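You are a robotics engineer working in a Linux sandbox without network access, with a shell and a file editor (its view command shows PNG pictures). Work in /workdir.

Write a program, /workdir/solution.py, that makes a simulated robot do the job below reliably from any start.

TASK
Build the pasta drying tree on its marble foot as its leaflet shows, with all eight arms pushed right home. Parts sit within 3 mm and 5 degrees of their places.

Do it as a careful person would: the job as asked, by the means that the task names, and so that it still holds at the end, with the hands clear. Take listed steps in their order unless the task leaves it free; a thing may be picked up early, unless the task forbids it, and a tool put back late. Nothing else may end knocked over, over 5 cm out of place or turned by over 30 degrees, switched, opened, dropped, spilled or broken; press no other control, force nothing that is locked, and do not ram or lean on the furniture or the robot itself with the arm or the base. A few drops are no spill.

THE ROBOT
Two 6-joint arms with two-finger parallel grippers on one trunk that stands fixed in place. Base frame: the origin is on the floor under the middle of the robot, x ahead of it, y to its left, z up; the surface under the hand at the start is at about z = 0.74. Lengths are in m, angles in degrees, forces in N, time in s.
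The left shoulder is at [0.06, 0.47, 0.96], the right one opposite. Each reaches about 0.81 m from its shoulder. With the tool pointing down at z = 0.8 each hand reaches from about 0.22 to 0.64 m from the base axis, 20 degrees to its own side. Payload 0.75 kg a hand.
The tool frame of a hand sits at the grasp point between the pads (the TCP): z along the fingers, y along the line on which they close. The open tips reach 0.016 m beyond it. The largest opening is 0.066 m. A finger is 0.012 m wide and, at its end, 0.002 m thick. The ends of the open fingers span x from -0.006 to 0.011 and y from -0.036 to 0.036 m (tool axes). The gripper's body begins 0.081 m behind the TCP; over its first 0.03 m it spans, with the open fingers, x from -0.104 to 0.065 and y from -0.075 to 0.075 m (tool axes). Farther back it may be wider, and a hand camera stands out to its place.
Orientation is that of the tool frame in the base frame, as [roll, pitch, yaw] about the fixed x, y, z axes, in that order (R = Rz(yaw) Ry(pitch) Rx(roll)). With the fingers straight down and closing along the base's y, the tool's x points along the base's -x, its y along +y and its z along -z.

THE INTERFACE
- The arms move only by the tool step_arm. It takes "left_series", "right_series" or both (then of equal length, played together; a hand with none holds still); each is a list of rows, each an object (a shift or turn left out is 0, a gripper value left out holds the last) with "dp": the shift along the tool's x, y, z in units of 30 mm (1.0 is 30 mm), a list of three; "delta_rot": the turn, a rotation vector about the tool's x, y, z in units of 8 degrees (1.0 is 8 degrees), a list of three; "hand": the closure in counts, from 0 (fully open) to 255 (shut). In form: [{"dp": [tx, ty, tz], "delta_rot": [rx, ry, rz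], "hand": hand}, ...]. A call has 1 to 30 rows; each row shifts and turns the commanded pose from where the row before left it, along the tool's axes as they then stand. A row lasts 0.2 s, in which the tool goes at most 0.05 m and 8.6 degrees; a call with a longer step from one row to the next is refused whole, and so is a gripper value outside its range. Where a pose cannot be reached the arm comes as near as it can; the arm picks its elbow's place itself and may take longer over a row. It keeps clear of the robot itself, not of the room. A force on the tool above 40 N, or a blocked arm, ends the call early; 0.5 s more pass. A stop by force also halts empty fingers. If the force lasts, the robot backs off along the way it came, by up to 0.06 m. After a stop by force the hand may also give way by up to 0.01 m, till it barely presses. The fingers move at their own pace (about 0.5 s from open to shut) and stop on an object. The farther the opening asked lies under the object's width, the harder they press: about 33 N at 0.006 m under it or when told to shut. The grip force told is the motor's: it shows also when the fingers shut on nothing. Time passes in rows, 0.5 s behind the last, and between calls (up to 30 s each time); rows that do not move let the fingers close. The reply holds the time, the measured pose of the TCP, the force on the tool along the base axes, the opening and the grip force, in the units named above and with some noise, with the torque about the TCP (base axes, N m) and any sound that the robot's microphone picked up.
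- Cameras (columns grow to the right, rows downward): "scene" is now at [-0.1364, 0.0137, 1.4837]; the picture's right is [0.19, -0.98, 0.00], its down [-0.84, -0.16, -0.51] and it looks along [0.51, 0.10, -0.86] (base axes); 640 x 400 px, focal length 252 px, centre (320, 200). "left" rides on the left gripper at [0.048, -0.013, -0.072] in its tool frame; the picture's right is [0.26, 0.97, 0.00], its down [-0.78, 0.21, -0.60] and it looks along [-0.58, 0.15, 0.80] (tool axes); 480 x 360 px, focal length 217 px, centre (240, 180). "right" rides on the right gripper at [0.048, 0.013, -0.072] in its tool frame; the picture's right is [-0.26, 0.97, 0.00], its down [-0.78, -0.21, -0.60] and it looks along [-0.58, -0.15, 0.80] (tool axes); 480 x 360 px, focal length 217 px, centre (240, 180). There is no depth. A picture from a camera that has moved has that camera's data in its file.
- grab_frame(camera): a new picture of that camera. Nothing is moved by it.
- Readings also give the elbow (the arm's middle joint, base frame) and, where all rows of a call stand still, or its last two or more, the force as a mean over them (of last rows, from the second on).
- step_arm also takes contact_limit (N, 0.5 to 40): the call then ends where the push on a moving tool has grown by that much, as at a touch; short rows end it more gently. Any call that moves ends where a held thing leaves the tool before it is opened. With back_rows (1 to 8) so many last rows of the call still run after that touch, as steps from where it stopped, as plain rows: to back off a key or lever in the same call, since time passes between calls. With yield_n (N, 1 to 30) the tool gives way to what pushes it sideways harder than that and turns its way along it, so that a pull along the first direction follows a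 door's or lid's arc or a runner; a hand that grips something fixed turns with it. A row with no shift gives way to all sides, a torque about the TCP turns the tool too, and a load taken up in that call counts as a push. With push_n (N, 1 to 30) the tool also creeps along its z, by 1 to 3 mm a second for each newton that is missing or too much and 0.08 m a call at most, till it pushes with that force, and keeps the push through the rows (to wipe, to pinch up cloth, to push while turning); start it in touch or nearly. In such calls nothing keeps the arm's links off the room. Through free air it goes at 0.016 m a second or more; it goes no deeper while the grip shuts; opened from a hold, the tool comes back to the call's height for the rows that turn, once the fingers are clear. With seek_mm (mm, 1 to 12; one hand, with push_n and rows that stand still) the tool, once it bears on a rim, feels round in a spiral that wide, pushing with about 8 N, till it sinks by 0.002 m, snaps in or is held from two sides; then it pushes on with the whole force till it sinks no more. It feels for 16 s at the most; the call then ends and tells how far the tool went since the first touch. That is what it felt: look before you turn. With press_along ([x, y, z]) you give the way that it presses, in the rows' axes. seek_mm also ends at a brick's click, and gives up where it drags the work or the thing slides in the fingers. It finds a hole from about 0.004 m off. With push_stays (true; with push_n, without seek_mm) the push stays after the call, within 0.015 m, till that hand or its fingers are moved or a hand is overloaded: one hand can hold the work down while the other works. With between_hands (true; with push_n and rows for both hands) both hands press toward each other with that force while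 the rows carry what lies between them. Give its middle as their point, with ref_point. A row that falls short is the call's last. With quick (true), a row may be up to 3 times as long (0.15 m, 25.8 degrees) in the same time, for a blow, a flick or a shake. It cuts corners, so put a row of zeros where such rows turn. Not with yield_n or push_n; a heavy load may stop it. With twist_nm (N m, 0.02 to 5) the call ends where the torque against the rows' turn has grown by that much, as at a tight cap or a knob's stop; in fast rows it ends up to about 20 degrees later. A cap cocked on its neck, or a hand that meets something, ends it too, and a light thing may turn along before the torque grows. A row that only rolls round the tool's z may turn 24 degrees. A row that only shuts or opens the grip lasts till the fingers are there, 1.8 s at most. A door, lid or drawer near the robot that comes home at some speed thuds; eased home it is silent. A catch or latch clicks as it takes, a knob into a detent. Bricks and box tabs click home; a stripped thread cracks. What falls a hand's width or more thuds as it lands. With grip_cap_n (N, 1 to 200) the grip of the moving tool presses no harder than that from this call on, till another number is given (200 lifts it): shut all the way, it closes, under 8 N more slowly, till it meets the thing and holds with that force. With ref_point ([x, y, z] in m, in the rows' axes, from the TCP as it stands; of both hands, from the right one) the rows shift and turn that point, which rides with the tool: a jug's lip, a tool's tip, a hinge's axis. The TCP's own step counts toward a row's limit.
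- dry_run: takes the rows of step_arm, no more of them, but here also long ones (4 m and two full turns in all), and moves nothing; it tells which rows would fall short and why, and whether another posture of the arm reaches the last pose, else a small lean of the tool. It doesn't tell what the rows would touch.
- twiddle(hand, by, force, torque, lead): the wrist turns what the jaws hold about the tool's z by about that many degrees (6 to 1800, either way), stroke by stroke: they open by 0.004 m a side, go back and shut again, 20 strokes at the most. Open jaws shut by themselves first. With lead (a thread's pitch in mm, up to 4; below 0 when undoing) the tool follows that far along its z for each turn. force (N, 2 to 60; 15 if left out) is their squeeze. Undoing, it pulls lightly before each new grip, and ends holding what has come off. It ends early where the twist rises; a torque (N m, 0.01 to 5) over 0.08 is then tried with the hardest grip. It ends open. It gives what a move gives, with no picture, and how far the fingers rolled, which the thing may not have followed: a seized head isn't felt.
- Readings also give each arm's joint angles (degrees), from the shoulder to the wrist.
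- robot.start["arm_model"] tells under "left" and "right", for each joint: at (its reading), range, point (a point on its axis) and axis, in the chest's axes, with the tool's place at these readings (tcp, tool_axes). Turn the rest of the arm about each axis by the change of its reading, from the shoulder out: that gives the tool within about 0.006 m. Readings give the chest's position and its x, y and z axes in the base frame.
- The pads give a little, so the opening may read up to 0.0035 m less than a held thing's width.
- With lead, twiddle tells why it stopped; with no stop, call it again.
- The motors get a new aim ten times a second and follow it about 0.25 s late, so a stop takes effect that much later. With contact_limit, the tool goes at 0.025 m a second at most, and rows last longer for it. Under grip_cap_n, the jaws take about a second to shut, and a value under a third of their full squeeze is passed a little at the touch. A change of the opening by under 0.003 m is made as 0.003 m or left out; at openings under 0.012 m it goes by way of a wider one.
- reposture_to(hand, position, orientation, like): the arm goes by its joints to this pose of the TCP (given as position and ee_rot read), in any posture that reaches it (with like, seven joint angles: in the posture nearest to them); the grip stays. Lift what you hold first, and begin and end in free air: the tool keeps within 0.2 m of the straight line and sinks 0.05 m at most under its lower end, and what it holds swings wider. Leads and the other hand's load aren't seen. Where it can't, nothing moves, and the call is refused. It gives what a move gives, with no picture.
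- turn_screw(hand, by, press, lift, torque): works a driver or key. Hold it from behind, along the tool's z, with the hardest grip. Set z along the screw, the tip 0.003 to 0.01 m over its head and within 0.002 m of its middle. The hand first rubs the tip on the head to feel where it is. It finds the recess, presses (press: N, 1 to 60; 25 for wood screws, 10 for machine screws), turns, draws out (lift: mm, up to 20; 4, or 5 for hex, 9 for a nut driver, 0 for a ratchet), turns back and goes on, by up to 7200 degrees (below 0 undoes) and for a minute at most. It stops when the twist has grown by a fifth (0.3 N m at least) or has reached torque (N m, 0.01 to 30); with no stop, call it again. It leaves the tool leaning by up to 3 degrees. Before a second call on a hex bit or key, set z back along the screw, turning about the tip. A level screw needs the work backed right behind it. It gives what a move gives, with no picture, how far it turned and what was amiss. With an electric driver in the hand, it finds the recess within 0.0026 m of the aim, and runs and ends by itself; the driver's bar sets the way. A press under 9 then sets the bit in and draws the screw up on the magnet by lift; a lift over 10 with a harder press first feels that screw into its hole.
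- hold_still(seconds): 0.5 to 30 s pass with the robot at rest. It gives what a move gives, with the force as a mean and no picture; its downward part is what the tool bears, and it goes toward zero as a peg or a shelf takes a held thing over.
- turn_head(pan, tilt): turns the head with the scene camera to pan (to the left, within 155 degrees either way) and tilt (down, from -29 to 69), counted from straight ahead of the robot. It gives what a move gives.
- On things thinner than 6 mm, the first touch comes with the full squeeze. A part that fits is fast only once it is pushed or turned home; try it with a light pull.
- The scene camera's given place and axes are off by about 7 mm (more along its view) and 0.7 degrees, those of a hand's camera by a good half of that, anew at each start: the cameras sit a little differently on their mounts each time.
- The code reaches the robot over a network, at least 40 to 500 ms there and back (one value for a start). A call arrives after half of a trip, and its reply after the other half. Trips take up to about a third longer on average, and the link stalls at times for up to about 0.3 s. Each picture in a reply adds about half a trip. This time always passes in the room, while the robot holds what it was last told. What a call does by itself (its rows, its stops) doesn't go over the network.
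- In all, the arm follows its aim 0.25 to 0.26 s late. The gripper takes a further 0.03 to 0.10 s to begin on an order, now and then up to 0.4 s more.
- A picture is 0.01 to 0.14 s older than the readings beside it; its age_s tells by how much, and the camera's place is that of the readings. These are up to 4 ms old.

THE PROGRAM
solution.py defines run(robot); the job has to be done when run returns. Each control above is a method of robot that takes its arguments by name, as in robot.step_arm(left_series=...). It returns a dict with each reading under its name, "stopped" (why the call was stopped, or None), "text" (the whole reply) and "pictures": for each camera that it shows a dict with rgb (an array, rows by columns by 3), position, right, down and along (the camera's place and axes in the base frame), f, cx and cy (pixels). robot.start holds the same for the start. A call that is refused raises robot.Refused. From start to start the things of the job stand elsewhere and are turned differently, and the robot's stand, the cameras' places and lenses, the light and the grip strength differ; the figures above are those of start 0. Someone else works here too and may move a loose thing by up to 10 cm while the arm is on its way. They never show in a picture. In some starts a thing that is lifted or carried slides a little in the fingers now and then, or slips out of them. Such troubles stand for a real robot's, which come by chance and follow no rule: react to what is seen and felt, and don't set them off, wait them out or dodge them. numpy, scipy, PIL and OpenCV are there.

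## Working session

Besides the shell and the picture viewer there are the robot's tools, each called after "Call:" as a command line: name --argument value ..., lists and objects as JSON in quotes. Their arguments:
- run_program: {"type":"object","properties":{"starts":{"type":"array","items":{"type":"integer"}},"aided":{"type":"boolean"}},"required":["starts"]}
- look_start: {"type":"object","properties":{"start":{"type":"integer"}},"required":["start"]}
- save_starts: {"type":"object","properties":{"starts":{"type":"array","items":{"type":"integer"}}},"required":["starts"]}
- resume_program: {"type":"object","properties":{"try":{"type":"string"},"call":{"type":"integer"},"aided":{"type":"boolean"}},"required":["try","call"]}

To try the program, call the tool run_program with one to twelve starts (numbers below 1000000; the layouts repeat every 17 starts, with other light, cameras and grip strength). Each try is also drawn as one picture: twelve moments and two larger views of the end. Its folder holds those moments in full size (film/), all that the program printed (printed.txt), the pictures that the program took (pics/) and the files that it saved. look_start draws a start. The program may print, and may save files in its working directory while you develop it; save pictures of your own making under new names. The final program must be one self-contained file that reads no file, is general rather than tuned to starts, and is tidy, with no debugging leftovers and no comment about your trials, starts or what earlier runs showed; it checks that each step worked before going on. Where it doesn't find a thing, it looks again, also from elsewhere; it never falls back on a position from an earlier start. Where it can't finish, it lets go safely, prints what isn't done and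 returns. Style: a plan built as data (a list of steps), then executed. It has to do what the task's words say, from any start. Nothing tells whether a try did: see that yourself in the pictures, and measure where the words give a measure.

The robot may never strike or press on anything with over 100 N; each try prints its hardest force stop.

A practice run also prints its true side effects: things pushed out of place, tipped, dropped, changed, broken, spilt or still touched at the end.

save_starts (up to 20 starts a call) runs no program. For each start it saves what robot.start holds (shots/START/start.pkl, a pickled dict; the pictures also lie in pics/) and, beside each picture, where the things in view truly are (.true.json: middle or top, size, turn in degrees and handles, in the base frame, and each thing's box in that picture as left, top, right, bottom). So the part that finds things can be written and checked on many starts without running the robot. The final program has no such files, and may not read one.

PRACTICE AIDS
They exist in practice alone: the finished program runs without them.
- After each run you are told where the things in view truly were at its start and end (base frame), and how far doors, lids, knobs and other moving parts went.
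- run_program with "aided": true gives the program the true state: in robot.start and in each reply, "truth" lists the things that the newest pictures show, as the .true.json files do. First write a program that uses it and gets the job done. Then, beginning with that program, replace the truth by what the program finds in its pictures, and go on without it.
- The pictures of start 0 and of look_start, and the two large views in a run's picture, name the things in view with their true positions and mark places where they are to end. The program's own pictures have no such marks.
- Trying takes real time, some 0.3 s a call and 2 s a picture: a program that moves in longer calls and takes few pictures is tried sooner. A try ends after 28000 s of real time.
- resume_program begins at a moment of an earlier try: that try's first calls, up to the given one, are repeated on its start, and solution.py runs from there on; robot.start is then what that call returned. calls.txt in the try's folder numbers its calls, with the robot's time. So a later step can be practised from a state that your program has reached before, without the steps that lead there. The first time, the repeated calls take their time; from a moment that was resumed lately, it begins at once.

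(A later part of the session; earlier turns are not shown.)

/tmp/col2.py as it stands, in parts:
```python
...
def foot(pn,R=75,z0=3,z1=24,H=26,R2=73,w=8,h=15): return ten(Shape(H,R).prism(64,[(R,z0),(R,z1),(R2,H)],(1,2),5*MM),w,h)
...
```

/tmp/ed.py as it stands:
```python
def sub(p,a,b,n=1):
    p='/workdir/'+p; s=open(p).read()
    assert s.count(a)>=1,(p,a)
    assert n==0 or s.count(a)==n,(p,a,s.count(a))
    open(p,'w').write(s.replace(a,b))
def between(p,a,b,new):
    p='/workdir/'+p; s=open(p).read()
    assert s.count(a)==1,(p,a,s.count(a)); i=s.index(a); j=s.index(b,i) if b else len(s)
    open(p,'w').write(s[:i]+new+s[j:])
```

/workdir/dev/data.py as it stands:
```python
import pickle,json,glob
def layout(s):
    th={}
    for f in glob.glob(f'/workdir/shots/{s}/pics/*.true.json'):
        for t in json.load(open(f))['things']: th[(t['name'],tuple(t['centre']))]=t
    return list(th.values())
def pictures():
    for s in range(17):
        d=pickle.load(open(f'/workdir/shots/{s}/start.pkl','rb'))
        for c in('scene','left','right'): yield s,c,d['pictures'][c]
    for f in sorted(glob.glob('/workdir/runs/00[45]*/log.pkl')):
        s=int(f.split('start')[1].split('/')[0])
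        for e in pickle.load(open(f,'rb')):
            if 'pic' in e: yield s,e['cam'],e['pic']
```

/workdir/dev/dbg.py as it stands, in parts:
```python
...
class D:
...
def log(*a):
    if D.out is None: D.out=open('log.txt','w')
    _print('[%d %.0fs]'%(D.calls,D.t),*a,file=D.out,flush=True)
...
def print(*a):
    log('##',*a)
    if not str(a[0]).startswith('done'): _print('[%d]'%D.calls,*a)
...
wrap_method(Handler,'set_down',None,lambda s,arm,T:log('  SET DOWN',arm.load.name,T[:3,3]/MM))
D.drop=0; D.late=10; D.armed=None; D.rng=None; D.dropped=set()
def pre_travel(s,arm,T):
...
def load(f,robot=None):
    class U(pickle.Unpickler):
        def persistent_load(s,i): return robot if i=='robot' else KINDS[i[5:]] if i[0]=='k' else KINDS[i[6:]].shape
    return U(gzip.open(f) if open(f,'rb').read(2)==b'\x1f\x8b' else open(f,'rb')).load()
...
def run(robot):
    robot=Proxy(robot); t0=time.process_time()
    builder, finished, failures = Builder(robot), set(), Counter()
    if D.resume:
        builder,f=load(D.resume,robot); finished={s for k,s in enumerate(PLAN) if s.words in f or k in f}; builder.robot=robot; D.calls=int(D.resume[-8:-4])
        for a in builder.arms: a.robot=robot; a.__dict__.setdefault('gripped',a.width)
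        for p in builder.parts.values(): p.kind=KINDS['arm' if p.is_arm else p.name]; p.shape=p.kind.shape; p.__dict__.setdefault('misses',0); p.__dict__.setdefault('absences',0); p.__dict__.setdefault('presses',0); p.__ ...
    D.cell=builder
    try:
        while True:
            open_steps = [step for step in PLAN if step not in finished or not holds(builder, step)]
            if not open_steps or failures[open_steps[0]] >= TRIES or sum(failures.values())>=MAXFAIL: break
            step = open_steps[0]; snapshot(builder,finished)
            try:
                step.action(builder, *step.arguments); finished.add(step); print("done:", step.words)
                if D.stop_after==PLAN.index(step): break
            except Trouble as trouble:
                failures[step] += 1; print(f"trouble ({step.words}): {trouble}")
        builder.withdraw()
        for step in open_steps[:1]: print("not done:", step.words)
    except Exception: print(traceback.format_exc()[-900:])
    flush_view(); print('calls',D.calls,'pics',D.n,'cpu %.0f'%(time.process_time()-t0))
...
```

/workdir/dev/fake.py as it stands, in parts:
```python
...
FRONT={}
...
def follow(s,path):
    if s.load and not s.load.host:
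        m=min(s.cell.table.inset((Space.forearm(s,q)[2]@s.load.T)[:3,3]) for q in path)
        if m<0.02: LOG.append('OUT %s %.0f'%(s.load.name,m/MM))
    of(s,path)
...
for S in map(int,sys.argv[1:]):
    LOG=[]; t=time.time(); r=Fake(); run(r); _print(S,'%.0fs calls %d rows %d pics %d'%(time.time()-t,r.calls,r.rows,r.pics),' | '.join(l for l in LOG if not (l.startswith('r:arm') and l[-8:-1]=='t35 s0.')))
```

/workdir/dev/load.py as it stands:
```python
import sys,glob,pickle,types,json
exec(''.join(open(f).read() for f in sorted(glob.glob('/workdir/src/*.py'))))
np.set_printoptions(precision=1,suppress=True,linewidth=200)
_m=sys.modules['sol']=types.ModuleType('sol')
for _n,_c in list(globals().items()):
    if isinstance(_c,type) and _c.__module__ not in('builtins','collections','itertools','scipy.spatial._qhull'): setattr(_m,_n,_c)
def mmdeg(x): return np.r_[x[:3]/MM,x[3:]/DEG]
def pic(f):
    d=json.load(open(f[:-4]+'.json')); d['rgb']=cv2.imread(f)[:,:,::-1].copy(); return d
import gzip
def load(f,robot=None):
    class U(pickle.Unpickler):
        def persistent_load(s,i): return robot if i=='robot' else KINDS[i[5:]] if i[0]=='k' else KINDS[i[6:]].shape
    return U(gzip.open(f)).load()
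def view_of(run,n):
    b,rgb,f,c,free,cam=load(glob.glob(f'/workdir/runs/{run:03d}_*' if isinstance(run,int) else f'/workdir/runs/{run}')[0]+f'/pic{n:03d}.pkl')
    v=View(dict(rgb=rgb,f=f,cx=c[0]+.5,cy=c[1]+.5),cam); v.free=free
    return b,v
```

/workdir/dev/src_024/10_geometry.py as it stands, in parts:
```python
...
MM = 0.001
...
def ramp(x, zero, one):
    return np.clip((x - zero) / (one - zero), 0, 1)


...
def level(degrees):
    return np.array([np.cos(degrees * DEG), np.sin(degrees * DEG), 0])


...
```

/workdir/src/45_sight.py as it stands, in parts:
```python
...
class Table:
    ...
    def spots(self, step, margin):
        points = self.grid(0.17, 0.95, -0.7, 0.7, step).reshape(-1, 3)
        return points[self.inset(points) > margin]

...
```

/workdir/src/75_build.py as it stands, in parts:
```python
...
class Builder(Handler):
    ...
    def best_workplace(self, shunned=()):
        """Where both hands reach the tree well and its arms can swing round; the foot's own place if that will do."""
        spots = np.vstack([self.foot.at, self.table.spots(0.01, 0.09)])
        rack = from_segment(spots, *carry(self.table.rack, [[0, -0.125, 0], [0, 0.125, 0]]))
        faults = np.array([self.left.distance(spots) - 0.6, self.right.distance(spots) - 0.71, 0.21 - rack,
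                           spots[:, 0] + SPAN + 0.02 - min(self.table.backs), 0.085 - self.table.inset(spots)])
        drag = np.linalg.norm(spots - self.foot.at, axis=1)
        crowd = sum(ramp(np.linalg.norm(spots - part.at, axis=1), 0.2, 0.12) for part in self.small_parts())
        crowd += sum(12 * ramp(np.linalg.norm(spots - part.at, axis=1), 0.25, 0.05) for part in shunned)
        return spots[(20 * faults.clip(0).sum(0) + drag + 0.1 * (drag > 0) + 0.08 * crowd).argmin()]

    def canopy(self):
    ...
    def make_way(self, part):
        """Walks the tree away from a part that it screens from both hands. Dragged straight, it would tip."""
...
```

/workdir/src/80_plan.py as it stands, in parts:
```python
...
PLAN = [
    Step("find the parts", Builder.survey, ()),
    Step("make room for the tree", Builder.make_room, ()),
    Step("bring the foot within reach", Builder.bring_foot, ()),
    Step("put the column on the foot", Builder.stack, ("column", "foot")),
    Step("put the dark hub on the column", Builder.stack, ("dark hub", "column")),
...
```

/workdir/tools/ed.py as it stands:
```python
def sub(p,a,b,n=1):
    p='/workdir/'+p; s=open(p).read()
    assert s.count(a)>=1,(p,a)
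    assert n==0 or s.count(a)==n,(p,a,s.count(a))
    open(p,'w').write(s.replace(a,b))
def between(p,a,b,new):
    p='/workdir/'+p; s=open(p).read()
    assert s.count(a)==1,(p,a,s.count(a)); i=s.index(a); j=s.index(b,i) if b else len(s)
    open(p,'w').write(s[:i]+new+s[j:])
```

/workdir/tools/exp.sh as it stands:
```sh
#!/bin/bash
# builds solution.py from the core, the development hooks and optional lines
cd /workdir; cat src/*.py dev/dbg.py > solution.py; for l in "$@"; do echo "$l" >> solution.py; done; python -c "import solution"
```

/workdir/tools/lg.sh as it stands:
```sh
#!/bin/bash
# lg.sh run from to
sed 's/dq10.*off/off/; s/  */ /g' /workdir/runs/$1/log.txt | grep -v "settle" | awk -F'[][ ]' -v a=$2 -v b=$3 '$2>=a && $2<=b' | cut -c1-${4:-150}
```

```bash
cd /workdir; export OMP_NUM_THREADS=1 OPENBLAS_NUM_THREADS=1; (python dev/fake.py 0 1 2 3 4 5 6 7 8 > /tmp/a.txt 2>&1 &) ; python dev/fake.py 9 10 11 12 13 14 16 > /tmp/b.txt 2>&1; sleep 20; cat /tmp/a.txt /tmp/b.txt | cut -c1-330
cat > /tmp/e.py <<'EOF'
import sys; sys.path.insert(0,'/workdir/tools')
from ed import *
sub('dev/dbg.py','''            try:
                step.action(''','''            try:
                if PLAN.index(step) in D.way:
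                    D.way.remove(PLAN.index(step)); away=level(D.rng.uniform(-70,70))*0.12
                    log('FORCED WAY',away/MM,builder.make_way(types.SimpleNamespace(at=builder.foot.at+away)),builder.foot.at/MM)
                step.action(''')
sub('dev/dbg.py','D.drop=0; ','D.way=[]; D.drop=0; ')
EOF
python /tmp/e.py; python - <<'EOF'
exec(open('/workdir/dev/load.py').read())
for k,s in enumerate(PLAN): print(k,s.words)
EOF
```

```text
0 7s calls 343 rows 3548 pics 121 foot [434.  22.] W [434.  22.] | l:teal hub t35 s0.7 | l:column t35 s1.1 | l:dark hub t35 s0.8 | r:arm 1 t25 s0.7 | r:arm 2 t35 s1.0 | l:spacer t35 s0.7 | l:teal hub t35 s0.9 | l:finial t35 s0.6
1 7s calls 355 rows 3716 pics 123 foot [497. -41.] W [460.  30.] | l:teal hub t25 s0.4 | r:foot t25 s0.2 | l:column t25 s0.4 | l:dark hub t35 s0.7 | l:spacer t25 s0.5 | (in s1.2) | l:teal hub t35 s1.3 | r:arm 8 t38 s0.7 | l:finial t35 s0.8
2 6s calls 341 rows 3573 pics 121 foot [437.  84.] W [437.  84.] | l:finial t25 s0.6 | l:column t35 s0.4 | l:dark hub t35 s0.8 | r:arm 1 t35 s3.8 | r:arm 2 t35 s2.7 | r:arm 3 t25 s1.0 | l:spacer t25 s0.6 | l:teal hub t35 s0.6 | l:finial t26 s0.7
3 8s calls 374 rows 3938 pics 127 foot [411.  25.] W [360. -10.] | l:spacer t25 s0.6 | l:finial t5 s0.5 | OUT finial 5 | OUT finial 7 | r:foot t25 s0.1 | l:column t35 s0.7 | l:dark hub t15 s0.7 | r:arm 1 t25 s1.2 | r:arm 2 t25 s0.7 | r:arm 3 t25 s0.7 | l:spacer t25 s0.7 | l:teal hub t35 s0.7 | OUT arm 8 8 | l:finial t26 s0.8
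4 8s calls 372 rows 3926 pics 127 foot [485. -86.] W [420. -10.] | l:teal hub t25 s0.7 | l:finial t25 s0.6 | r:foot t25 s0.3 | l:column t35 s0.7 | l:dark hub t35 s0.7 | r:arm 1 t35 s1.1 | l:spacer t35 s0.8 | l:teal hub t36 s1.0 | r:arm 8 t25 s0.5 | l:finial t34 s0.7
5 7s calls 355 rows 3722 pics 123 foot [421.  -3.] W [370.  30.] | l:spacer t25 s0.7 | r:foot t35 s0.5 | l:column t55 s0.9 | l:dark hub t35 s0.8 | r:arm 1 t35 s1.4 | OUT arm 1 3 | l:spacer t25 s0.6 | l:teal hub t35 s0.8 | OUT arm 8 0 | l:finial t15 s1.0
6 7s calls 348 rows 3662 pics 121 foot [385.  21.] W [385.  21.] | l:teal hub t35 s0.8 | l:column t35 s0.6 | l:dark hub t35 s0.5 | r:arm 1 t25 s2.2 | r:arm 2 t35 s1.5 | l:spacer t25 s0.6 | l:teal hub t35 s0.9 | l:finial t35 s0.7
7 8s calls 370 rows 3856 pics 129 foot [320. -57.] W [320. -57.] | l:spacer t25 s4.6 | l:teal hub t15 s0.4 | l:finial t25 s0.7 | l:column t35 s0.7 | l:dark hub t25 s1.0 | r:arm 1 t21 s0.5 | OUT arm 1 -16 | OUT arm 1 -11 | OUT arm 1 0 | OUT arm 1 1 | OUT arm 1 8 | r:arm 2 t25 s1.6 | OUT arm 2 -16 | OUT arm 2 -11 | OUT arm 2 -0 | 
8 7s calls 367 rows 3807 pics 127 foot [ 385. -126.] W [340. -60.] | l:spacer t25 s0.2 | l:teal hub t25 s0.1 | l:foot t35 s0.3 | l:column t35 s0.6 | l:dark hub t35 s1.0 | r:arm 1 t25 s0.8 | OUT arm 1 -13 | OUT arm 1 -7 | OUT arm 1 4 | OUT arm 1 5 | OUT arm 1 11 | r:arm 2 t25 s0.7 | OUT arm 2 -10 | OUT arm 2 -5 | OUT arm 2 6 | OU
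9 7s calls 368 rows 3809 pics 127 foot [ 528. -201.] W [410. -10.] | l:column t55 s2.0 | l:teal hub t15 s0.1 | r:foot t25 s0.4 | l:column t25 s0.3 | l:dark hub t25 s0.2 | r:arm 1 t25 s0.7 | OUT arm 1 -16 | OUT arm 1 -10 | OUT arm 1 -1 | OUT arm 1 -0 | OUT arm 1 6 | OUT arm 2 -15 | OUT arm 2 -10 | OUT arm 2 -0 | OUT arm 2 1 | OUT
10 6s calls 344 rows 3510 pics 123 foot [592.  84.] W [490.  60.] | l:dark hub t35 s0.6 | l:foot t35 s1.8 | l:column t35 s0.6 | l:dark hub t35 s0.7 | OUT arm 1 -6 | OUT arm 1 -1 | OUT arm 1 7 | OUT arm 1 8 | OUT arm 1 13 | OUT arm 2 -2 | OUT arm 2 3 | OUT arm 2 12 | OUT arm 2 13 | OUT arm 2 18 | OUT arm 3 -1 | OUT arm 3 4 | OUT 
11 7s calls 355 rows 3708 pics 123 foot [411. -83.] W [380. -30.] | l:teal hub t35 s0.7 | r:foot t35 s0.6 | l:column t25 s0.1 | l:dark hub t35 s0.5 | r:arm 1 t25 s0.8 | OUT arm 1 -17 | OUT arm 1 -12 | OUT arm 1 -2 | OUT arm 1 -1 | OUT arm 1 5 | r:arm 2 t35 s1.1 | OUT arm 2 -15 | OUT arm 2 -9 | OUT arm 2 1 | OUT arm 2 2 | OUT arm
12 9s calls 412 rows 4108 pics 143 foot [ 461. -118.] W [340. -60.] | l:dark hub t25 s0.4 | l:spacer t25 s0.6 | l:teal hub t35 s0.4 | l:finial t25 s0.5 | l:teal hub t35 s0.7 | l:finial t5 s0.2 | r:foot t35 s0.6 | l:column t35 s0.7 | l:dark hub t25 s0.7 | r:arm 1 t25 s2.6 | OUT arm 1 18 | r:arm 2 t25 s1.1 | r:arm 3 t25 s0.7 | r:a
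13 6s calls 352 rows 3545 pics 125 foot [442.  49.] W [442.  49.] | l:spacer t35 s1.0 | l:finial t25 s0.6 | l:column t35 s0.6 | l:dark hub t35 s1.0 | r:arm 1 t35 s1.2 | l:spacer t15 s0.1 | l:teal hub t35 s0.7 | l:finial t25 s0.7
14 7s calls 375 rows 3834 pics 131 foot [543.  49.] W [480.  50.] | l:spacer t35 s1.3 | l:teal hub t25 s1.4 | l:finial t25 s5.3 | l:foot t35 s0.4 | l:column t35 s0.7 | l:dark hub t35 s0.6 | r:arm 1 t35 s3.4 | r:arm 2 t35 s2.4 | r:arm 3 t35 s1.5 | l:spacer t35 s0.7 | l:teal hub t36 s1.1 | l:finial t26 s0.7
16 7s calls 371 rows 3890 pics 127 foot [446.  30.] W [420. -10.] | l:spacer t35 s1.3 | l:teal hub t35 s1.4 | r:foot t35 s0.4 | l:column t35 s0.6 | l:dark hub t35 s0.7 | r:arm 1 t25 s0.7 | r:arm 2 t35 s1.0 | l:spacer t25 s0.6 | l:teal hub t25 s0.7 | r:arm 8 t15 s1.4 | l:finial t25 s0.6
0 find the parts
1 make room for the tree
2 bring the foot within reach
3 put the column on the foot
4 put the dark hub on the column
5 push arm 1 of 4 home in the dark hub
6 push arm 2 of 4 home in the dark hub
7 push arm 3 of 4 home in the dark hub
8 push arm 4 of 4 home in the dark hub
9 square up the tree under the dark hub
10 put the spacer on the dark hub
11 put the teal hub on the spacer
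12 push arm 1 of 4 home in the teal hub
13 push arm 2 of 4 home in the teal hub
14 push arm 3 of 4 home in the teal hub
15 push arm 4 of 4 home in the teal hub
16 square up the tree under the teal hub
17 put the finial on the teal hub
```

```bash
cd /workdir; export OMP_NUM_THREADS=1 OPENBLAS_NUM_THREADS=1; cat > /tmp/e.py <<'EOF'
import sys; sys.path.insert(0,'/workdir/tools')
from ed import *
sub('src/75_build.py','''        return spots[(20 * faults.clip(0).sum(0) + drag + 0.1 * (drag > 0) + 0.08 * crowd).argmin()]
''','''        brink = ramp(spots[:, 0] - self.table.front, 0.14, 0.08)  # an arm that slips here may fall off the table
        return spots[(20 * faults.clip(0).sum(0) + drag + 0.1 * (drag > 0) + 0.08 * crowd + 0.06 * brink).argmin()]
''')
sub('dev/fake.py',"if m<0.02: LOG.append('OUT %s %.0f'%(s.load.name,m/MM))","FRONT[S]=min(FRONT.get(S,1),m)")
sub('dev/fake.py',"'%.0fs calls %d rows %d pics %d'%(time.time()-t,r.calls,r.rows,r.pics)","'%.0fs calls %d out %.0f'%(time.time()-t,r.calls,FRONT[S]/MM)")
EOF
python /tmp/e.py; (python dev/fake.py 0 1 2 3 4 5 6 7 8 > /tmp/a.txt 2>&1 &) ; python dev/fake.py 9 10 11 12 13 14 15 16 > /tmp/b.txt 2>&1; sleep 12; cat /tmp/a.txt /tmp/b.txt | cut -c1-330
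```

```text
0 6s calls 343 out 23 foot [434.  22.] W [434.  22.] | l:teal hub t35 s0.7 | l:column t35 s1.1 | l:dark hub t35 s0.8 | r:arm 1 t25 s0.7 | r:arm 2 t35 s1.0 | l:spacer t35 s0.7 | l:teal hub t35 s0.9 | l:finial t35 s0.6
1 7s calls 355 out 34 foot [497. -41.] W [460.  30.] | l:teal hub t25 s0.4 | r:foot t25 s0.2 | l:column t25 s0.4 | l:dark hub t35 s0.7 | l:spacer t25 s0.5 | (in s1.2) | l:teal hub t35 s1.3 | r:arm 8 t38 s0.7 | l:finial t35 s0.8
2 6s calls 341 out 27 foot [437.  84.] W [437.  84.] | l:finial t25 s0.6 | l:column t35 s0.4 | l:dark hub t35 s0.8 | r:arm 1 t35 s3.8 | r:arm 2 t35 s2.7 | r:arm 3 t25 s1.0 | l:spacer t25 s0.6 | l:teal hub t35 s0.6 | l:finial t26 s0.7
3 7s calls 374 out 5 foot [411.  25.] W [360. -10.] | l:spacer t25 s0.6 | l:finial t5 s0.5 | r:foot t25 s0.1 | l:column t35 s0.7 | l:dark hub t15 s0.7 | r:arm 1 t25 s1.2 | r:arm 2 t25 s0.7 | r:arm 3 t25 s0.7 | l:spacer t25 s0.7 | l:teal hub t35 s0.7 | l:finial t26 s0.8
4 7s calls 372 out 35 foot [485. -86.] W [420. -10.] | l:teal hub t25 s0.7 | l:finial t25 s0.6 | r:foot t25 s0.3 | l:column t35 s0.7 | l:dark hub t35 s0.7 | r:arm 1 t35 s1.1 | l:spacer t35 s0.8 | l:teal hub t36 s1.0 | r:arm 8 t25 s0.5 | l:finial t34 s0.7
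5 7s calls 355 out 0 foot [421.  -3.] W [380.  30.] | l:spacer t25 s0.7 | r:foot t35 s0.5 | l:column t55 s0.9 | l:dark hub t35 s0.8 | r:arm 1 t35 s1.4 | l:spacer t25 s0.6 | l:teal hub t35 s0.8 | l:finial t15 s1.0
6 8s calls 348 out 26 foot [385.  21.] W [385.  21.] | l:teal hub t35 s0.8 | l:column t35 s0.6 | l:dark hub t35 s0.5 | r:arm 1 t25 s2.2 | r:arm 2 t35 s1.5 | l:spacer t25 s0.6 | l:teal hub t35 s0.9 | l:finial t35 s0.7
7 11s calls 370 out -43 foot [320. -57.] W [320. -57.] | l:spacer t25 s4.6 | l:teal hub t15 s0.4 | l:finial t25 s0.7 | l:column t35 s0.7 | l:dark hub t25 s1.0 | r:arm 1 t21 s0.5 | r:arm 2 t25 s1.6 | r:arm 3 t25 s0.8 | r:arm 4 t25 s0.7 | l:spacer t26 s2.0 | l:teal hub t25 s0.5 | l:finial t25 s0.6
8 9s calls 379 out 23 foot [ 385. -126.] W [340. -60.] | l:spacer t25 s0.2 | l:teal hub t25 s0.1 | l:spacer t35 s0.7 | l:foot t35 s0.3 | l:column t35 s0.6 | l:dark hub t35 s1.0 | r:arm 1 t25 s0.8 | r:arm 2 t25 s0.7 | l:spacer t26 s0.6 | (in s1.0) | l:teal hub t35 s0.8 | r:arm 8 t25 s0.5 | l:finial t25 s0.4 | (in s1.1)
9 7s calls 368 out -5 foot [ 528. -201.] W [410. -10.] | l:column t55 s2.0 | l:teal hub t15 s0.1 | r:foot t25 s0.4 | l:column t25 s0.3 | l:dark hub t25 s0.2 | r:arm 1 t25 s0.7 | l:spacer t35 s0.7 | l:teal hub t36 s1.2 | l:finial t35 s5.3
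10 6s calls 344 out 7 foot [592.  84.] W [500.  70.] | l:dark hub t35 s0.6 | l:foot t35 s1.8 | l:column t35 s0.6 | l:dark hub t35 s0.7 | l:spacer t35 s0.6 | l:teal hub t35 s0.4 | r:arm 6 t38 s0.6 | r:arm 7 t38 s2.2 | r:arm 8 t38 s1.4 | l:finial t25 s0.6
11 7s calls 355 out -5 foot [411. -83.] W [390. -30.] | l:teal hub t35 s0.7 | r:foot t35 s0.6 | l:column t25 s0.1 | l:dark hub t35 s0.5 | r:arm 1 t25 s0.8 | r:arm 2 t35 s1.1 | l:spacer t35 s0.8 | l:teal hub t35 s0.7 | l:finial t25 s0.6
12 9s calls 415 out 49 foot [ 461. -118.] W [430.   0.] | l:dark hub t25 s0.4 | l:spacer t25 s0.6 | r:teal hub t35 s0.7 | l:finial t15 s0.3 | l:teal hub t15 s0.6 | l:finial t25 s1.2 | r:foot t35 s0.6 | l:column t35 s0.7 | l:dark hub t25 s0.7 | r:arm 1 t25 s2.6 | r:arm 2 t25 s1.1 | r:arm 3 t25 s0.7 | r:arm 4 t35 s1.2 | l:spacer t
13 6s calls 352 out 38 foot [442.  49.] W [442.  49.] | l:spacer t35 s1.0 | l:finial t25 s0.6 | l:column t35 s0.6 | l:dark hub t35 s1.0 | r:arm 1 t35 s1.2 | l:spacer t15 s0.1 | l:teal hub t35 s0.7 | l:finial t25 s0.7
14 8s calls 375 out 29 foot [543.  49.] W [480.  50.] | l:spacer t35 s1.3 | l:teal hub t25 s1.4 | l:finial t25 s5.3 | l:foot t35 s0.4 | l:column t35 s0.7 | l:dark hub t35 s0.6 | r:arm 1 t35 s3.4 | r:arm 2 t35 s2.4 | r:arm 3 t35 s1.5 | l:spacer t35 s0.7 | l:teal hub t36 s1.1 | l:finial t26 s0.7
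15 12s calls 371 out 30 foot [479. -98.] W [420. -10.] | l:teal hub t35 s0.4 | l:spacer t55 sinf | r:foot t25 s0.2 | l:column t35 s0.5 | l:dark hub t25 s0.7 | r:arm 1 t25 s0.7 | l:spacer t35 s0.6 | l:teal hub t35 s0.6 | r:arm 8 t25 s1.1 | l:finial t35 s0.8
16 9s calls 371 out 32 foot [446.  30.] W [420. -10.] | l:spacer t35 s1.3 | l:teal hub t35 s1.4 | r:foot t35 s0.4 | l:column t35 s0.6 | l:dark hub t35 s0.7 | r:arm 1 t25 s0.7 | r:arm 2 t35 s1.0 | l:spacer t25 s0.6 | l:teal hub t25 s0.7 | r:arm 8 t15 s1.4 | l:finial t25 s0.6
```

```bash
cd /workdir; tools/exp.sh "MAXFAIL=20" "D.way=[10,17]"
```

```text
(no output)
```

Call:
run_program --starts '[65,32,41,46]' --aided true

```text
start 65: the program ran to its end; ended at 1322 s after 656 calls; force stops 0; side effects: none; picture: runs/034_start65/film.png
truly, at the start (base frame, m): marble foot middle [0.543, 0.048, 0.76], turned -77.0 degrees; tall column middle [0.46, 0.29, 0.812], turned -79.0 degrees; dark hub middle [0.576, 0.351, 0.765], turned 170.0 degrees; short spacer middle [0.594, 0.256, 0.767], turned -32.0 degrees; teal hub middle [0.478, 0.194, 0.765], turned 51.0 degrees; ball finial middle [0.371, 0.295, 0.766], turned 179.0 degrees; drying arm middle [0.392, -0.176, 0.761], turned 0.0 degrees; drying arm middle [0.424, -0.19, 0.761], turned 0.0 degrees; drying arm middle [0.456, -0.204, 0.761], turned 0.0 degrees; drying arm middle [0.488, -0.218, 0.761], turned 0.0 degrees; drying arm middle [0.52, -0.232, 0.761], turned 0.0 degrees; drying arm middle [0.552, -0.246, 0.761], turned 0.0 degrees; drying arm middle [0.584, -0.26, 0.761], turned 0.0 degrees; drying arm middle [0.616, -0.274, 0.761], turned 0.0 degrees; arm rest middle [0.504, -0.225, 0.75], turned -114.0 degrees
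truly, at the end (base frame, m): marble foot middle [0.432, 0.057, 0.76], turned -130.0 degrees; tall column middle [0.432, 0.057, 0.838], turned -131.0 degrees; dark hub middle [0.432, 0.057, 0.921], turned 139.0 degrees; short spacer middle [0.432, 0.057, 0.959], turned 49.0 degrees; teal hub middle [0.432, 0.057, 0.997], turned 138.0 degrees; ball finial middle [0.432, 0.057, 1.034], turned -132.0 degrees; drying arm middle [0.351, 0.05, 0.919], turned 4.0 degrees; drying arm middle [0.439, -0.024, 0.919], turned 94.0 degrees; drying arm middle [0.513, 0.065, 0.919], turned -176.0 degrees; drying arm middle [0.425, 0.139, 0.919], turned -86.0 degrees; drying arm middle [0.378, -0.003, 0.995], turned 48.0 degrees; drying arm middle [0.492, 0.002, 0.995], turned 137.0 degrees; drying arm middle [0.488, 0.116, 0.995], turned -133.0 degrees; drying arm middle [0.372, 0.112, 0.995], turned -42.0 degrees
[24] trouble (make room for the tree): the spacer was not seen where it should be
[656] calls 656 pics 140 cpu 70

start 32: the program ran to its end; ended at 2453 s after 944 calls; force stops 0; side effects: pt hub dark on the floor; pt spacer on the floor; pt hub teal on the floor; pt arm on the floor; pt arm on the floor; pt arm on the floor; picture: runs/034_start32/film.png
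truly, at the start (base frame, m): marble foot middle [0.479, -0.098, 0.76], turned -124.0 degrees; tall column middle [0.558, 0.173, 0.812], turned 100.0 degrees; dark hub middle [0.391, 0.33, 0.765], turned 35.0 degrees; short spacer middle [0.615, 0.067, 0.767], turned 138.0 degrees; teal hub middle [0.535, 0.061, 0.765], turned 120.0 degrees; ball finial middle [0.384, 0.221, 0.766], turned -92.0 degrees; drying arm middle [0.361, -0.363, 0.761], turned 0.0 degrees; drying arm middle [0.395, -0.357, 0.761], turned 0.0 degrees; drying arm middle [0.43, -0.351, 0.761], turned 0.0 degrees; drying arm middle [0.464, -0.344, 0.761], turned 0.0 degrees; drying arm middle [0.498, -0.338, 0.761], turned 0.0 degrees; drying arm middle [0.533, -0.332, 0.761], turned 0.0 degrees; drying arm middle [0.567, -0.325, 0.761], turned 0.0 degrees; drying arm middle [0.602, -0.319, 0.761], turned 0.0 degrees; arm rest middle [0.481, -0.341, 0.75], turned -79.0 degrees; leaflet middle [0.756, -0.273, 0.873], turned -89.0 degrees
truly, at the end (base frame, m): marble foot middle [0.436, 0.205, 0.76], turned -122.0 degrees; tall column middle [0.511, 0.305, 0.77], turned 53.0 degrees; dark hub middle [0.402, 0.242, 0.028], turned -137.0 degrees; short spacer middle [0.629, -0.013, 0.017], turned -10.0 degrees; teal hub middle [0.308, -0.057, 0.028], turned 54.0 degrees; ball finial middle [0.556, 0.29, 0.766], turned 47.0 degrees; drying arm middle [0.329, 0.286, 0.745], turned -68.0 degrees; drying arm middle [0.37, 0.332, 0.745], turned 112.0 degrees; drying arm middle [0.542, 0.168, 0.745], turned 144.0 degrees; drying arm middle [0.454, 0.022, 0.745], turned -53.0 degrees; arm rest middle [0.486, -0.34, 0.75], turned -80.0 degrees
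[165] trouble (push arm 1 of 4 home in the dark hub): the arm 4 is not quite home
[658] trouble (put the finial on the teal hub): the teal hub was not seen where it should be
[688] trouble (put the teal hub on the spacer): the teal hub is not to be found
[719] trouble (put the teal hub on the spacer): the teal hub is not to be found
[748] trouble (put the teal hub on the spacer): the teal hub is not to be found
[777] trouble (put the teal hub on the spacer): the teal hub is not to be found
[808] trouble (put the teal hub on the spacer): the teal hub is not to be found
[839] trouble (put the teal hub on the spacer): the teal hub is not to be found
[865] trouble (put the teal hub on the spacer): the teal hub is not to be found
[891] trouble (put the teal hub on the spacer): the teal hub is not to be found
[917] trouble (put the teal hub on the spacer): the teal hub is not to be found
[943] trouble (put the teal hub on the spacer): the teal hub is not to be found
[944] not done: put the teal hub on the spacer
[944] calls 944 pics 273 cpu 486

start 41: the program ran to its end; ended at 2757 s after 1036 calls; force stops 0; side effects: pt arm on the floor; picture: runs/034_start41/film.png
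truly, at the start (base frame, m): marble foot middle [0.32, -0.057, 0.76], turned -83.0 degrees; tall column middle [0.38, 0.242, 0.812], turned -6.0 degrees; dark hub middle [0.276, 0.326, 0.765], turned 88.0 degrees; short spacer middle [0.498, 0.088, 0.767], turned 150.0 degrees; teal hub middle [0.331, 0.13, 0.765], turned 128.0 degrees; ball finial middle [0.238, 0.121, 0.766], turned -81.0 degrees; drying arm middle [0.248, -0.308, 0.761], turned 0.0 degrees; drying arm middle [0.283, -0.31, 0.761], turned 0.0 degrees; drying arm middle [0.318, -0.313, 0.761], turned 0.0 degrees; drying arm middle [0.353, -0.316, 0.761], turned 0.0 degrees; drying arm middle [0.388, -0.319, 0.761], turned 0.0 degrees; drying arm middle [0.423, -0.321, 0.761], turned 0.0 degrees; drying arm middle [0.458, -0.324, 0.761], turned 0.0 degrees; drying arm middle [0.493, -0.327, 0.761], turned 0.0 degrees; arm rest middle [0.37, -0.317, 0.75], turned -94.0 degrees; leaflet middle [0.651, 0.16, 0.873], turned 90.0 degrees
truly, at the end (base frame, m): marble foot middle [0.333, -0.01, 0.76], turned -15.0 degrees; tall column middle [0.323, 0.073, 0.788], turned -34.0 degrees; dark hub middle [0.355, 0.149, 0.77], turned 167.0 degrees; short spacer middle [0.371, 0.185, 0.765], turned 164.0 degrees; teal hub middle [0.516, 0.318, 0.765], turned 120.0 degrees; ball finial middle [0.457, 0.326, 0.766], turned -78.0 degrees; drying arm middle [0.357, 0.164, 0.85], turned -136.0 degrees; drying arm middle [0.434, 0.118, 0.77], turned -111.0 degrees; drying arm middle [0.307, 0.196, 0.745], turned 167.0 degrees; drying arm middle [0.271, 0.185, 0.762], turned -114.0 degrees; drying arm middle [0.475, 0.393, 0.763], turned 24.0 degrees; drying arm middle [0.256, 0.26, 0.745], turned 145.0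 degrees; drying arm middle [0.589, 0.359, 0.763], turned -66.0 degrees; arm rest middle [0.37, -0.318, 0.75], turned -95.0 degrees
[641] trouble (put the finial on the teal hub): the teal hub was not seen where it should be
[668] trouble (put the teal hub on the spacer): the teal hub is not to be found
[696] trouble (put the teal hub on the spacer): the teal hub is not to be found
[724] trouble (put the teal hub on the spacer): the teal hub is not to be found
[752] trouble (put the teal hub on the spacer): the teal hub is not to be found
[778] trouble (put the teal hub on the spacer): the teal hub could not be taken as it lay
[802] trouble (put the teal hub on the spacer): the teal hub was not seen where it should be
[824] trouble (put the teal hub on the spacer): the spacer was not seen where it should be
[865] trouble (put the spacer on the dark hub): the teal hub was not seen where it should be
[893] trouble (put the spacer on the dark hub): the spacer could not be taken as it lay
[917] trouble (put the spacer on the dark hub): the finial was not seen where it should be
[952] trouble (put the spacer on the dark hub): the dark hub was not seen where it should be
[957] trouble (put the dark hub on the column): the dark hub was not seen where it should be
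[966] trouble (put the dark hub on the column): the spacer was not seen where it should be
[995] trouble (put the dark hub on the column): the dark hub could not be taken as it lay
[1003] trouble (put the dark hub on the column): the finial was not seen where it should be
[1009] trouble (put the dark hub on the column): the dark hub could not be taken as it lay
[1031] trouble (put the dark hub on the column): the spacer was not seen where it should be
[1033] trouble (put the dark hub on the column): the dark hub was not seen where it should be
[1035] trouble (put the dark hub on the column): the dark hub is turned another way
[1036] not done: put the dark hub on the column
[1036] calls 1036 pics 270 cpu 649

start 46: the program ran to its end; ended at 3930 s after 1162 calls; force stops 0; side effects: pt arm on the floor; pt arm on the floor; pt arm on the floor; pt arm on the floor; picture: runs/034_start46/film.png
truly, at the start (base frame, m): marble foot middle [0.461, -0.118, 0.76], turned -67.0 degrees; tall column middle [0.403, 0.245, 0.812], turned 57.0 degrees; dark hub middle [0.336, 0.034, 0.765], turned -96.0 degrees; short spacer middle [0.313, 0.148, 0.767], turned 9.0 degrees; teal hub middle [0.31, -0.142, 0.765], turned -15.0 degrees; ball finial middle [0.452, 0.103, 0.766], turned -171.0 degrees; drying arm middle [0.282, -0.427, 0.761], turned 0.0 degrees; drying arm middle [0.314, -0.414, 0.761], turned 0.0 degrees; drying arm middle [0.346, -0.4, 0.761], turned 0.0 degrees; drying arm middle [0.379, -0.387, 0.761], turned 0.0 degrees; drying arm middle [0.411, -0.373, 0.761], turned 0.0 degrees; drying arm middle [0.443, -0.36, 0.761], turned 0.0 degrees; drying arm middle [0.476, -0.347, 0.761], turned 0.0 degrees; drying arm middle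 [0.508, -0.333, 0.761], turned 0.0 degrees; arm rest middle [0.395, -0.38, 0.75], turned -68.0 degrees; leaflet middle [0.701, 0.11, 0.873], turned 90.0 degrees
truly, at the end (base frame, m): marble foot middle [0.435, 0.102, 0.76], turned 94.0 degrees; tall column middle [0.435, 0.102, 0.838], turned 94.0 degrees; dark hub middle [0.434, 0.103, 0.921], turned -176.0 degrees; short spacer middle [0.333, -0.054, 0.766], turned -23.0 degrees; teal hub middle [0.374, -0.071, 0.768], turned -157.0 degrees; ball finial middle [0.49, 0.258, 0.766], turned 0.0 degrees; drying arm middle [0.541, -0.228, 0.745], turned -43.0 degrees; drying arm middle [0.5, 0.201, 0.745], turned 45.0 degrees; drying arm middle [0.558, -0.174, 0.745], turned 137.0 degrees; drying arm middle [0.333, -0.155, 0.761], turned 160.0 degrees; arm rest middle [0.399, -0.378, 0.75], turned -68.0 degrees
[769] trouble (put the finial on the teal hub): the teal hub was not seen where it should be
[822] trouble (put the teal hub on the spacer): the dark hub was not seen where it should be
[855] trouble (put the dark hub on the column): the dark hub is not to be found
[889] trouble (put the dark hub on the column): the dark hub is not to be found
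[923] trouble (put the dark hub on the column): the dark hub is not to be found
[957] trouble (put the dark hub on the column): the dark hub is not to be found
[991] trouble (put the dark hub on the column): the dark hub is not to be found
[1025] trouble (put the dark hub on the column): the dark hub is not to be found
[1059] trouble (put the dark hub on the column): the dark hub is not to be found
[1093] trouble (put the dark hub on the column): the dark hub is not to be found
[1127] trouble (put the dark hub on the column): the dark hub is not to be found
[1161] trouble (put the dark hub on the column): the dark hub is not to be found
[1162] not done: put the dark hub on the column
[1162] calls 1162 pics 336 cpu 1467
```

```bash
cd /workdir; for s in 65 32 41 46; do echo == $s; grep -n "FORCED\|TURNED\|workplace\|## done: squ\|## trouble" runs/034_start$s/log.txt | sed 's/  */ /g' | awk '/square up the tree under the dark/{f=1} f' | grep -A14 "done: square" | cut -c1-150; done
```

```text
== 65
402:[315 621s] ## done: square up the tree under the dark hub
403:[315 621s] workplace [420. 50. 740.] foot [508.9 79.7 740.2] table [330. 705. 705.]
413:[325 656s] TURNED -96 -95.0 F [14.8 -5.2 0.6] [509. 82.1 740.2]
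414:[326 658s] TURNED 2 1.6 F [ 3.6 -2.9 0.5] [509. 82.1 740.2]
417:[329 671s] TURNED 60 59.1 F [-0.5 3.9 -3.2] [483.4 75.9 740.2]
418:[331 683s] TURNED -60 -59.1 F [15.9 -9. 3.2] [459.7 66.8 740.2]
419:[333 695s] TURNED 60 59.2 F [-2. 4.8 -3.2] [434.2 57.9 740.2]
420:[335 708s] TURNED -60 -59.1 F [-3.3 3.3 -3.5] [423. 51.6 740.2]
421:[336 709s] TURNED 2 1.8 F [-6.8 4.3 -5.6] [423. 51.6 740.2]
423:[337 711s] TURNED 2 1.7 F [-0.4 -0.9 -5.2] [423. 51.6 740.2]
424:[338 712s] TURNED -0 -0.1 F [11.6 -9.4 -1. ] [423. 51.6 740.2]
429:[342 717s] FORCED WAY [ 54.7 106.8 0. ] True [422.9 51.5 740.2]
502:[416 852s] TURNED -59 -58.3 F [-8.8 6.3 -2.7] [423. 51.2 740.9]
503:[417 853s] TURNED 2 2.2 F [ 4.4 -3.2 2.7] [423. 51.2 740.9]
555:[466 950s] TURNED -94 -93.1 F [ 7.7 -6.1 2.8] [426.8 52.9 740.7]
--
715:[605 1219s] ## done: square up the tree under the teal hub
716:[605 1219s] workplace [432.3 56.2 740.3] foot [432.3 56.2 740.3] table [330. 705. 705.]
726:[615 1255s] TURNED -102 -100.5 F [-5.1 2.7 0.4] [435.9 58.4 740.3]
727:[616 1256s] TURNED 2 2.2 F [10.2 -6.5 2.8] [435.9 58.4 740.3]
730:[618 1259s] TURNED 2 1.8 F [10.1 -6.5 2.3] [436.1 59.6 740.3]
732:[619 1262s] TURNED 10 9.4 F [ 3.1 -2.6 1.1] [436.9 59.2 740.3]
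733:[620 1264s] TURNED -4 -4.2 F [-1.1 0.4 -0.4] [436.9 59.2 740.3]
738:[624 1268s] FORCED WAY [106.8 54.7 0. ] True [437.2 59.4 740.3]
== 32
415:[328 650s] ## done: square up the tree under the dark hub
416:[328 650s] workplace [370. -40. 740.] foot [423.9 -5.6 739.8] table [275. 646.2 660. ]
426:[340 688s] TURNED -97 -96.0 F [ 1.6 -0.1 -1.2] [424.1 -6.4 739.8]
427:[341 690s] TURNED 2 2.2 F [ 1.3 -1.4 0.7] [424.1 -6.4 739.8]
430:[344 703s] TURNED 60 59.2 F [-4.1 9. -4.8] [399.4 -21. 739.8]
431:[346 715s] TURNED -60 -58.6 F [-4.5 6.3 -4.6] [379.9 -34.5 739.8]
432:[348 728s] TURNED 60 59.1 F [-1.7 4.1 -4.3] [367.4 -40.7 739.8]
433:[350 740s] TURNED -60 -58.6 F [-5.2 3.1 -5.8] [374. -36.1 739.8]
434:[351 742s] TURNED 2 2.2 F [ 6.4 -6.8 -0.2] [374. -36.1 739.8]
436:[352 744s] TURNED 2 2.3 F [-0.8 0. -1.2] [374. -36.1 739.8]
437:[353 745s] TURNED -0 0.1 F [-1.9 1.5 -2.5] [374. -36.1 739.8]
442:[357 749s] FORCED WAY [ 50. 109.1 0. ] True [374.1 -36.5 739.8]
515:[422 870s] TURNED -59 -58.0 F [-7.8 8.1 -0.1] [373. -39. 739.8]
516:[423 872s] TURNED 2 2.4 F [-16.8 17.9 -6.1] [373. -39. 739.8]
568:[467 963s] TURNED -94 -92.7 F [ 0.3 -0.1 -0.4] [372.1 -39.9 739.7]
--
724:[604 1238s] ## done: square up the tree under the teal hub
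725:[604 1238s] workplace [420. 140. 740.] foot [375.2 -40.1 739.7] table [275. 646.2 660. ]
752:[633 1308s] TURNED -103 -101.3 F [ 4.2 -5. 0.3] [378.6 -36.1 739.8]
753:[634 1310s] TURNED 2 2.7 F [-9.2 8.3 -4.7] [378.6 -36.1 739.8]
756:[637 1323s] TURNED 60 59.3 F [ 2.1 -4. -0.2] [387. -7.9 739.8]
757:[639 1335s] TURNED -60 -58.9 F [ 9.4 -10.3 6.3] [388. 16.9 739.8]
758:[641 1348s] TURNED 60 59.9 F [-1.8 8.2 -5.2] [398.3 46.6 739.8]
759:[643 1360s] TURNED -60 -58.9 F [-3.3 -3.5 0.3] [398.4 70.3 739.9]
760:[645 1372s] TURNED 60 59.9 F [ 4.3 -2.7 0.5] [408.9 97.4 739.9]
761:[647 1385s] TURNED -60 -59.6 F [-0.1 -4.2 1.2] [409.9 119.3 739.9]
762:[648 1386s] TURNED 2 2.0 F [-7.1 0.6 -2.9] [409.9 119.3 739.9]
764:[649 1390s] TURNED 10 8.9 F [ 7.7 -6.3 5.3] [405.6 115.1 739.9]
765:[650 1392s] TURNED -4 -4.1 F [ 3.5 -4.9 1.4] [405.6 115.1 739.9]
777:[658 1408s] ## trouble (put the finial on the teal hub): the teal hub was not seen where it should be
849:[688 1514s] ## trouble (put the teal hub on the spacer): the teal hub is not to be found
== 41
393:[319 646s] ## done: square up the tree under the dark hub
394:[319 646s] workplace [324.8 -54. 740. ] foot [324.8 -54. 740. ] table [220. 560. 555.]
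404:[331 685s] TURNED -98 -97.2 F [ 7.5 -6.3 3.9] [327.1 -53.3 740. ]
405:[332 686s] TURNED 2 2.0 F [ 3.4 -5.3 1.7] [327.1 -53.3 740. ]
408:[334 689s] TURNED 2 2.2 F [0.5 0.4 1.8] [327.9 -52.5 740. ]
410:[335 690s] TURNED 2 2.1 F [0.3 1.2 0.5] [327.9 -52.5 740. ]
411:[336 692s] TURNED -0 0.1 F [-1.6 2.1 -0.4] [327.9 -52.5 740. ]
416:[340 696s] FORCED WAY [91.5 77.7 0. ] True [327.7 -52.8 740. ]
488:[404 811s] TURNED -54 -52.5 F [ 3.3 -3.8 0.6] [328.1 -55. 740. ]
489:[405 813s] TURNED 2 2.2 F [-7.2 8.4 -4.6] [328.1 -55. 740. ]
542:[448 908s] TURNED -95 -94.4 F [-0.8 0.8 -1.8] [325.4 -53.9 740. ]
543:[449 910s] TURNED 2 2.0 F [ 9.1 -10.7 3.2] [325.4 -53.9 740. ]
595:[496 1013s] TURNED -103 -102.3 F [ 7.4 -10.6 1.7] [326.3 -54.1 740. ]
596:[497 1014s] TURNED 2 2.0 F [ 7.2 -9.1 1.3] [326.3 -54.1 740. ]
649:[542 1115s] TURNED -98 -97.1 F [-2.1 1.6 -4.1] [325.8 -53.1 740. ]
--
701:[584 1191s] ## done: square up the tree under the teal hub
702:[584 1191s] workplace [310. 150. 740.] foot [324.4 -52.1 740. ] table [220. 560. 555.]
729:[616 1254s] TURNED -18 -16.4 F [ 11.2 -15. 3.2] [324.7 -51.4 740. ]
730:[617 1255s] TURNED 2 2.5 F [ 7.9 -9.5 2.2] [324.7 -51.4 740. ]
733:[620 1268s] TURNED 60 58.8 F [ 3.1 -2.8 -2. ] [324.4 -24.5 740. ]
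734:[622 1281s] TURNED -60 -59.7 F [ 5.4 -10.7 2.2] [314. 0.1 740. ]
735:[624 1293s] TURNED 60 59.6 F [-1.4 6.9 -4.7] [314.2 31.4 740. ]
736:[626 1306s] TURNED -60 -60.3 F [ 2.7 -8.5 -2.7] [308.9 55.2 740. ]
737:[628 1318s] TURNED 60 59.4 F [-1.6 -1. -0.7] [306.4 83.5 740. ]
738:[630 1331s] TURNED -60 -60.5 F [ 8.7 -6.9 1.2] [308.5 110.6 740. ]
739:[631 1332s] TURNED 2 1.5 F [-6.2 4.4 -3.7] [308.5 110.6 740. ]
741:[632 1335s] TURNED 10 9.5 F [-4.1 2.9 -3.6] [306.5 110.6 740. ]
742:[633 1337s] TURNED -4 -4.2 F [ 6.7 -2.9 0.4] [306.5 110.6 740. ]
754:[641 1353s] ## trouble (put the finial on the teal hub): the teal hub was not seen where it should be
830:[668 1467s] ## trouble (put the teal hub on the spacer): the teal hub is not to be found
== 46
489:[409 841s] ## done: square up the tree under the dark hub
490:[409 841s] workplace [320. 70. 740.] foot [405.1 -36.9 739.3] table [230. 605. 625.]
534:[459 958s] TURNED -93 -92.6 F [12.9 -8.6 3.7] [406.8 -33.7 739.5]
535:[460 959s] TURNED 2 1.8 F [-0.6 2.7 0. ] [406.8 -33.7 739.5]
538:[463 973s] TURNED 60 59.7 F [ 0.7 -0.4 1.9] [390.6 -8.8 739.5]
539:[465 985s] TURNED -60 -59.2 F [-0.5 -2.7 -2.1] [373.5 11.4 739.5]
540:[467 998s] TURNED 60 59.1 F [-2.2 3.4 0.8] [353.7 32.1 739.5]
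541:[469 1011s] TURNED -60 -59.1 F [ 8.2 -5.6 0.7] [336.8 52.5 739.5]
542:[471 1023s] TURNED 60 58.7 F [-0.1 -0.7 0.2] [320.2 68.2 739.5]
543:[473 1036s] TURNED -60 -59.0 F [ 3.8 -1.5 1.3] [324.1 70.8 739.5]
544:[474 1038s] TURNED 2 1.9 F [-0.5 -0.2 -0.4] [324.1 70.8 739.5]
546:[475 1039s] TURNED 2 1.7 F [-2.6 3.2 -0.5] [324.1 70.8 739.5]
547:[476 1041s] TURNED -0 0.1 F [-2.5 0.6 -0.7] [324.1 70.8 739.5]
552:[480 1045s] FORCED WAY [101.8 -63.5 0. ] True [323.9 70.8 739.5]
625:[541 1165s] TURNED -53 -52.0 F [-6.5 4. -4.2] [322.9 70.9 739.7]
--
837:[721 1551s] ## done: square up the tree under the teal hub
838:[721 1551s] workplace [320. 190. 740.] foot [323.8 69.8 739.7] table [230. 605. 625.]
865:[748 1604s] TURNED -18 -16.8 F [-1.4 1.8 -0.1] [326.4 70.1 739.8]
866:[749 1606s] TURNED 2 2.4 F [-1.5 -1.6 -0.4] [326.4 70.1 739.8]
869:[752 1619s] TURNED 60 58.5 F [ 0.9 -2.6 1.1] [328.5 101.9 739.8]
870:[754 1632s] TURNED -60 -59.3 F [ 0.3 -2.4 -0.7] [322. 128.4 739.8]
871:[756 1644s] TURNED 60 59.4 F [-2.8 3.1 -1.6] [324.3 158.6 739.8]
872:[758 1657s] TURNED -60 -60.4 F [ 6.3 -7.1 4.5] [319.9 181.8 739.9]
873:[759 1659s] TURNED 2 1.8 F [ 1. -3.4 1.1] [319.9 181.8 739.9]
875:[760 1662s] TURNED 10 9.6 F [ 3.7 -6.2 3. ] [319.9 177.5 739.9]
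876:[761 1664s] TURNED -4 -4.3 F [ 1.7 -4.2 1.3] [319.9 177.5 739.9]
888:[769 1680s] ## trouble (put the finial on the teal hub): the teal hub was not seen where it should be
941:[792 1782s] workplace [320.5 178. 739.9] foot [320.5 178. 739.9] table [230. 605. 625.]
974:[822 1856s] ## trouble (put the teal hub on the spacer): the dark hub was not seen where it should be
1060:[855 2061s] ## trouble (put the dark hub on the column): the dark hub is not to be found
```

```bash
cd /workdir; tools/lg.sh 034_start32 633 658 260 | grep -v "track arm\|ident"; tools/lg.sh 034_start46 459 481 330 | grep -v "track arm\|ident"
```

```text
[633 1308s] TURNED -103 -101.3 F [ 4.2 -5. 0.3] [378.6 -36.1 739.8]
[634 1310s] TURNED 2 2.7 F [-9.2 8.3 -4.7] [378.6 -36.1 739.8]
[635 1310s] pic 140 left
[635 1310s] track teal hub OK 0.98/181 0.98/181 [ 0.5 0.5 0.3 0.2 -0.5 -0.2]
[637 1323s] TURNED 60 59.3 F [ 2.1 -4. -0.2] [387. -7.9 739.8]
[639 1335s] TURNED -60 -58.9 F [ 9.4 -10.3 6.3] [388. 16.9 739.8]
[641 1348s] TURNED 60 59.9 F [-1.8 8.2 -5.2] [398.3 46.6 739.8]
[643 1360s] TURNED -60 -58.9 F [-3.3 -3.5 0.3] [398.4 70.3 739.9]
[645 1372s] TURNED 60 59.9 F [ 4.3 -2.7 0.5] [408.9 97.4 739.9]
[647 1385s] TURNED -60 -59.6 F [-0.1 -4.2 1.2] [409.9 119.3 739.9]
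[648 1386s] TURNED 2 2.0 F [-7.1 0.6 -2.9] [409.9 119.3 739.9]
[649 1390s] TURNED 10 8.9 F [ 7.7 -6.3 5.3] [405.6 115.1 739.9]
[650 1392s] TURNED -4 -4.1 F [ 3.5 -4.9 1.4] [405.6 115.1 739.9]
[654 1396s] pic 141 left
[654 1396s] track teal hub NO 0.29/220 0.34/223 [404.3 114.3 971.8]
[656 1403s] pic 142 left
[656 1403s] track teal hub NO 0.19/220 0.24/174 [404.3 114.3 971.8]
[658 1408s] pic 143 left
[658 1408s] track teal hub NO 0.32/208 0.38/211 [404.3 114.3 971.8]
[658 1408s] ## trouble (put the finial on the teal hub): the teal hub was not seen where it should be
[459 958s] TURNED -93 -92.6 F [12.9 -8.6 3.7] [406.8 -33.7 739.5]
[460 959s] TURNED 2 1.8 F [-0.6 2.7 0. ] [406.8 -33.7 739.5]
[461 959s] pic 105 left
[461 959s] track dark hub OK 0.90/164 0.90/164 [ 0.4 0.5 0.6 0.4 -0.4 1. ]
[463 973s] TURNED 60 59.7 F [ 0.7 -0.4 1.9] [390.6 -8.8 739.5]
[465 985s] TURNED -60 -59.2 F [-0.5 -2.7 -2.1] [373.5 11.4 739.5]
[467 998s] TURNED 60 59.1 F [-2.2 3.4 0.8] [353.7 32.1 739.5]
[469 1011s] TURNED -60 -59.1 F [ 8.2 -5.6 0.7] [336.8 52.5 739.5]
[471 1023s] TURNED 60 58.7 F [-0.1 -0.7 0.2] [320.2 68.2 739.5]
[473 1036s] TURNED -60 -59.0 F [ 3.8 -1.5 1.3] [324.1 70.8 739.5]
[474 1038s] TURNED 2 1.9 F [-0.5 -0.2 -0.4] [324.1 70.8 739.5]
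[475 1039s] TURNED 2 1.7 F [-2.6 3.2 -0.5] [324.1 70.8 739.5]
[476 1041s] TURNED -0 0.1 F [-2.5 0.6 -0.7] [324.1 70.8 739.5]
[480 1045s] pic 106 left
[480 1045s] track dark hub OK 0.88/214 [ 0.8 -0.1 0.1 -0.2 -0.1 3.4]
[480 1045s] track column OK 1.00/31 [-0. -0. 0. -0. 0. -0.2]
[480 1045s] truth foot [323, 72, 760] y-98 t0 | column [323, 72, 838] y-99 t0 | dark hub [323, 72, 921] y-8 t0 | d21 | d22 | d22 | d21
[480 1045s] FORCED WAY [101.8 -63.5 0. ] True [323.9 70.8 739.5]
```

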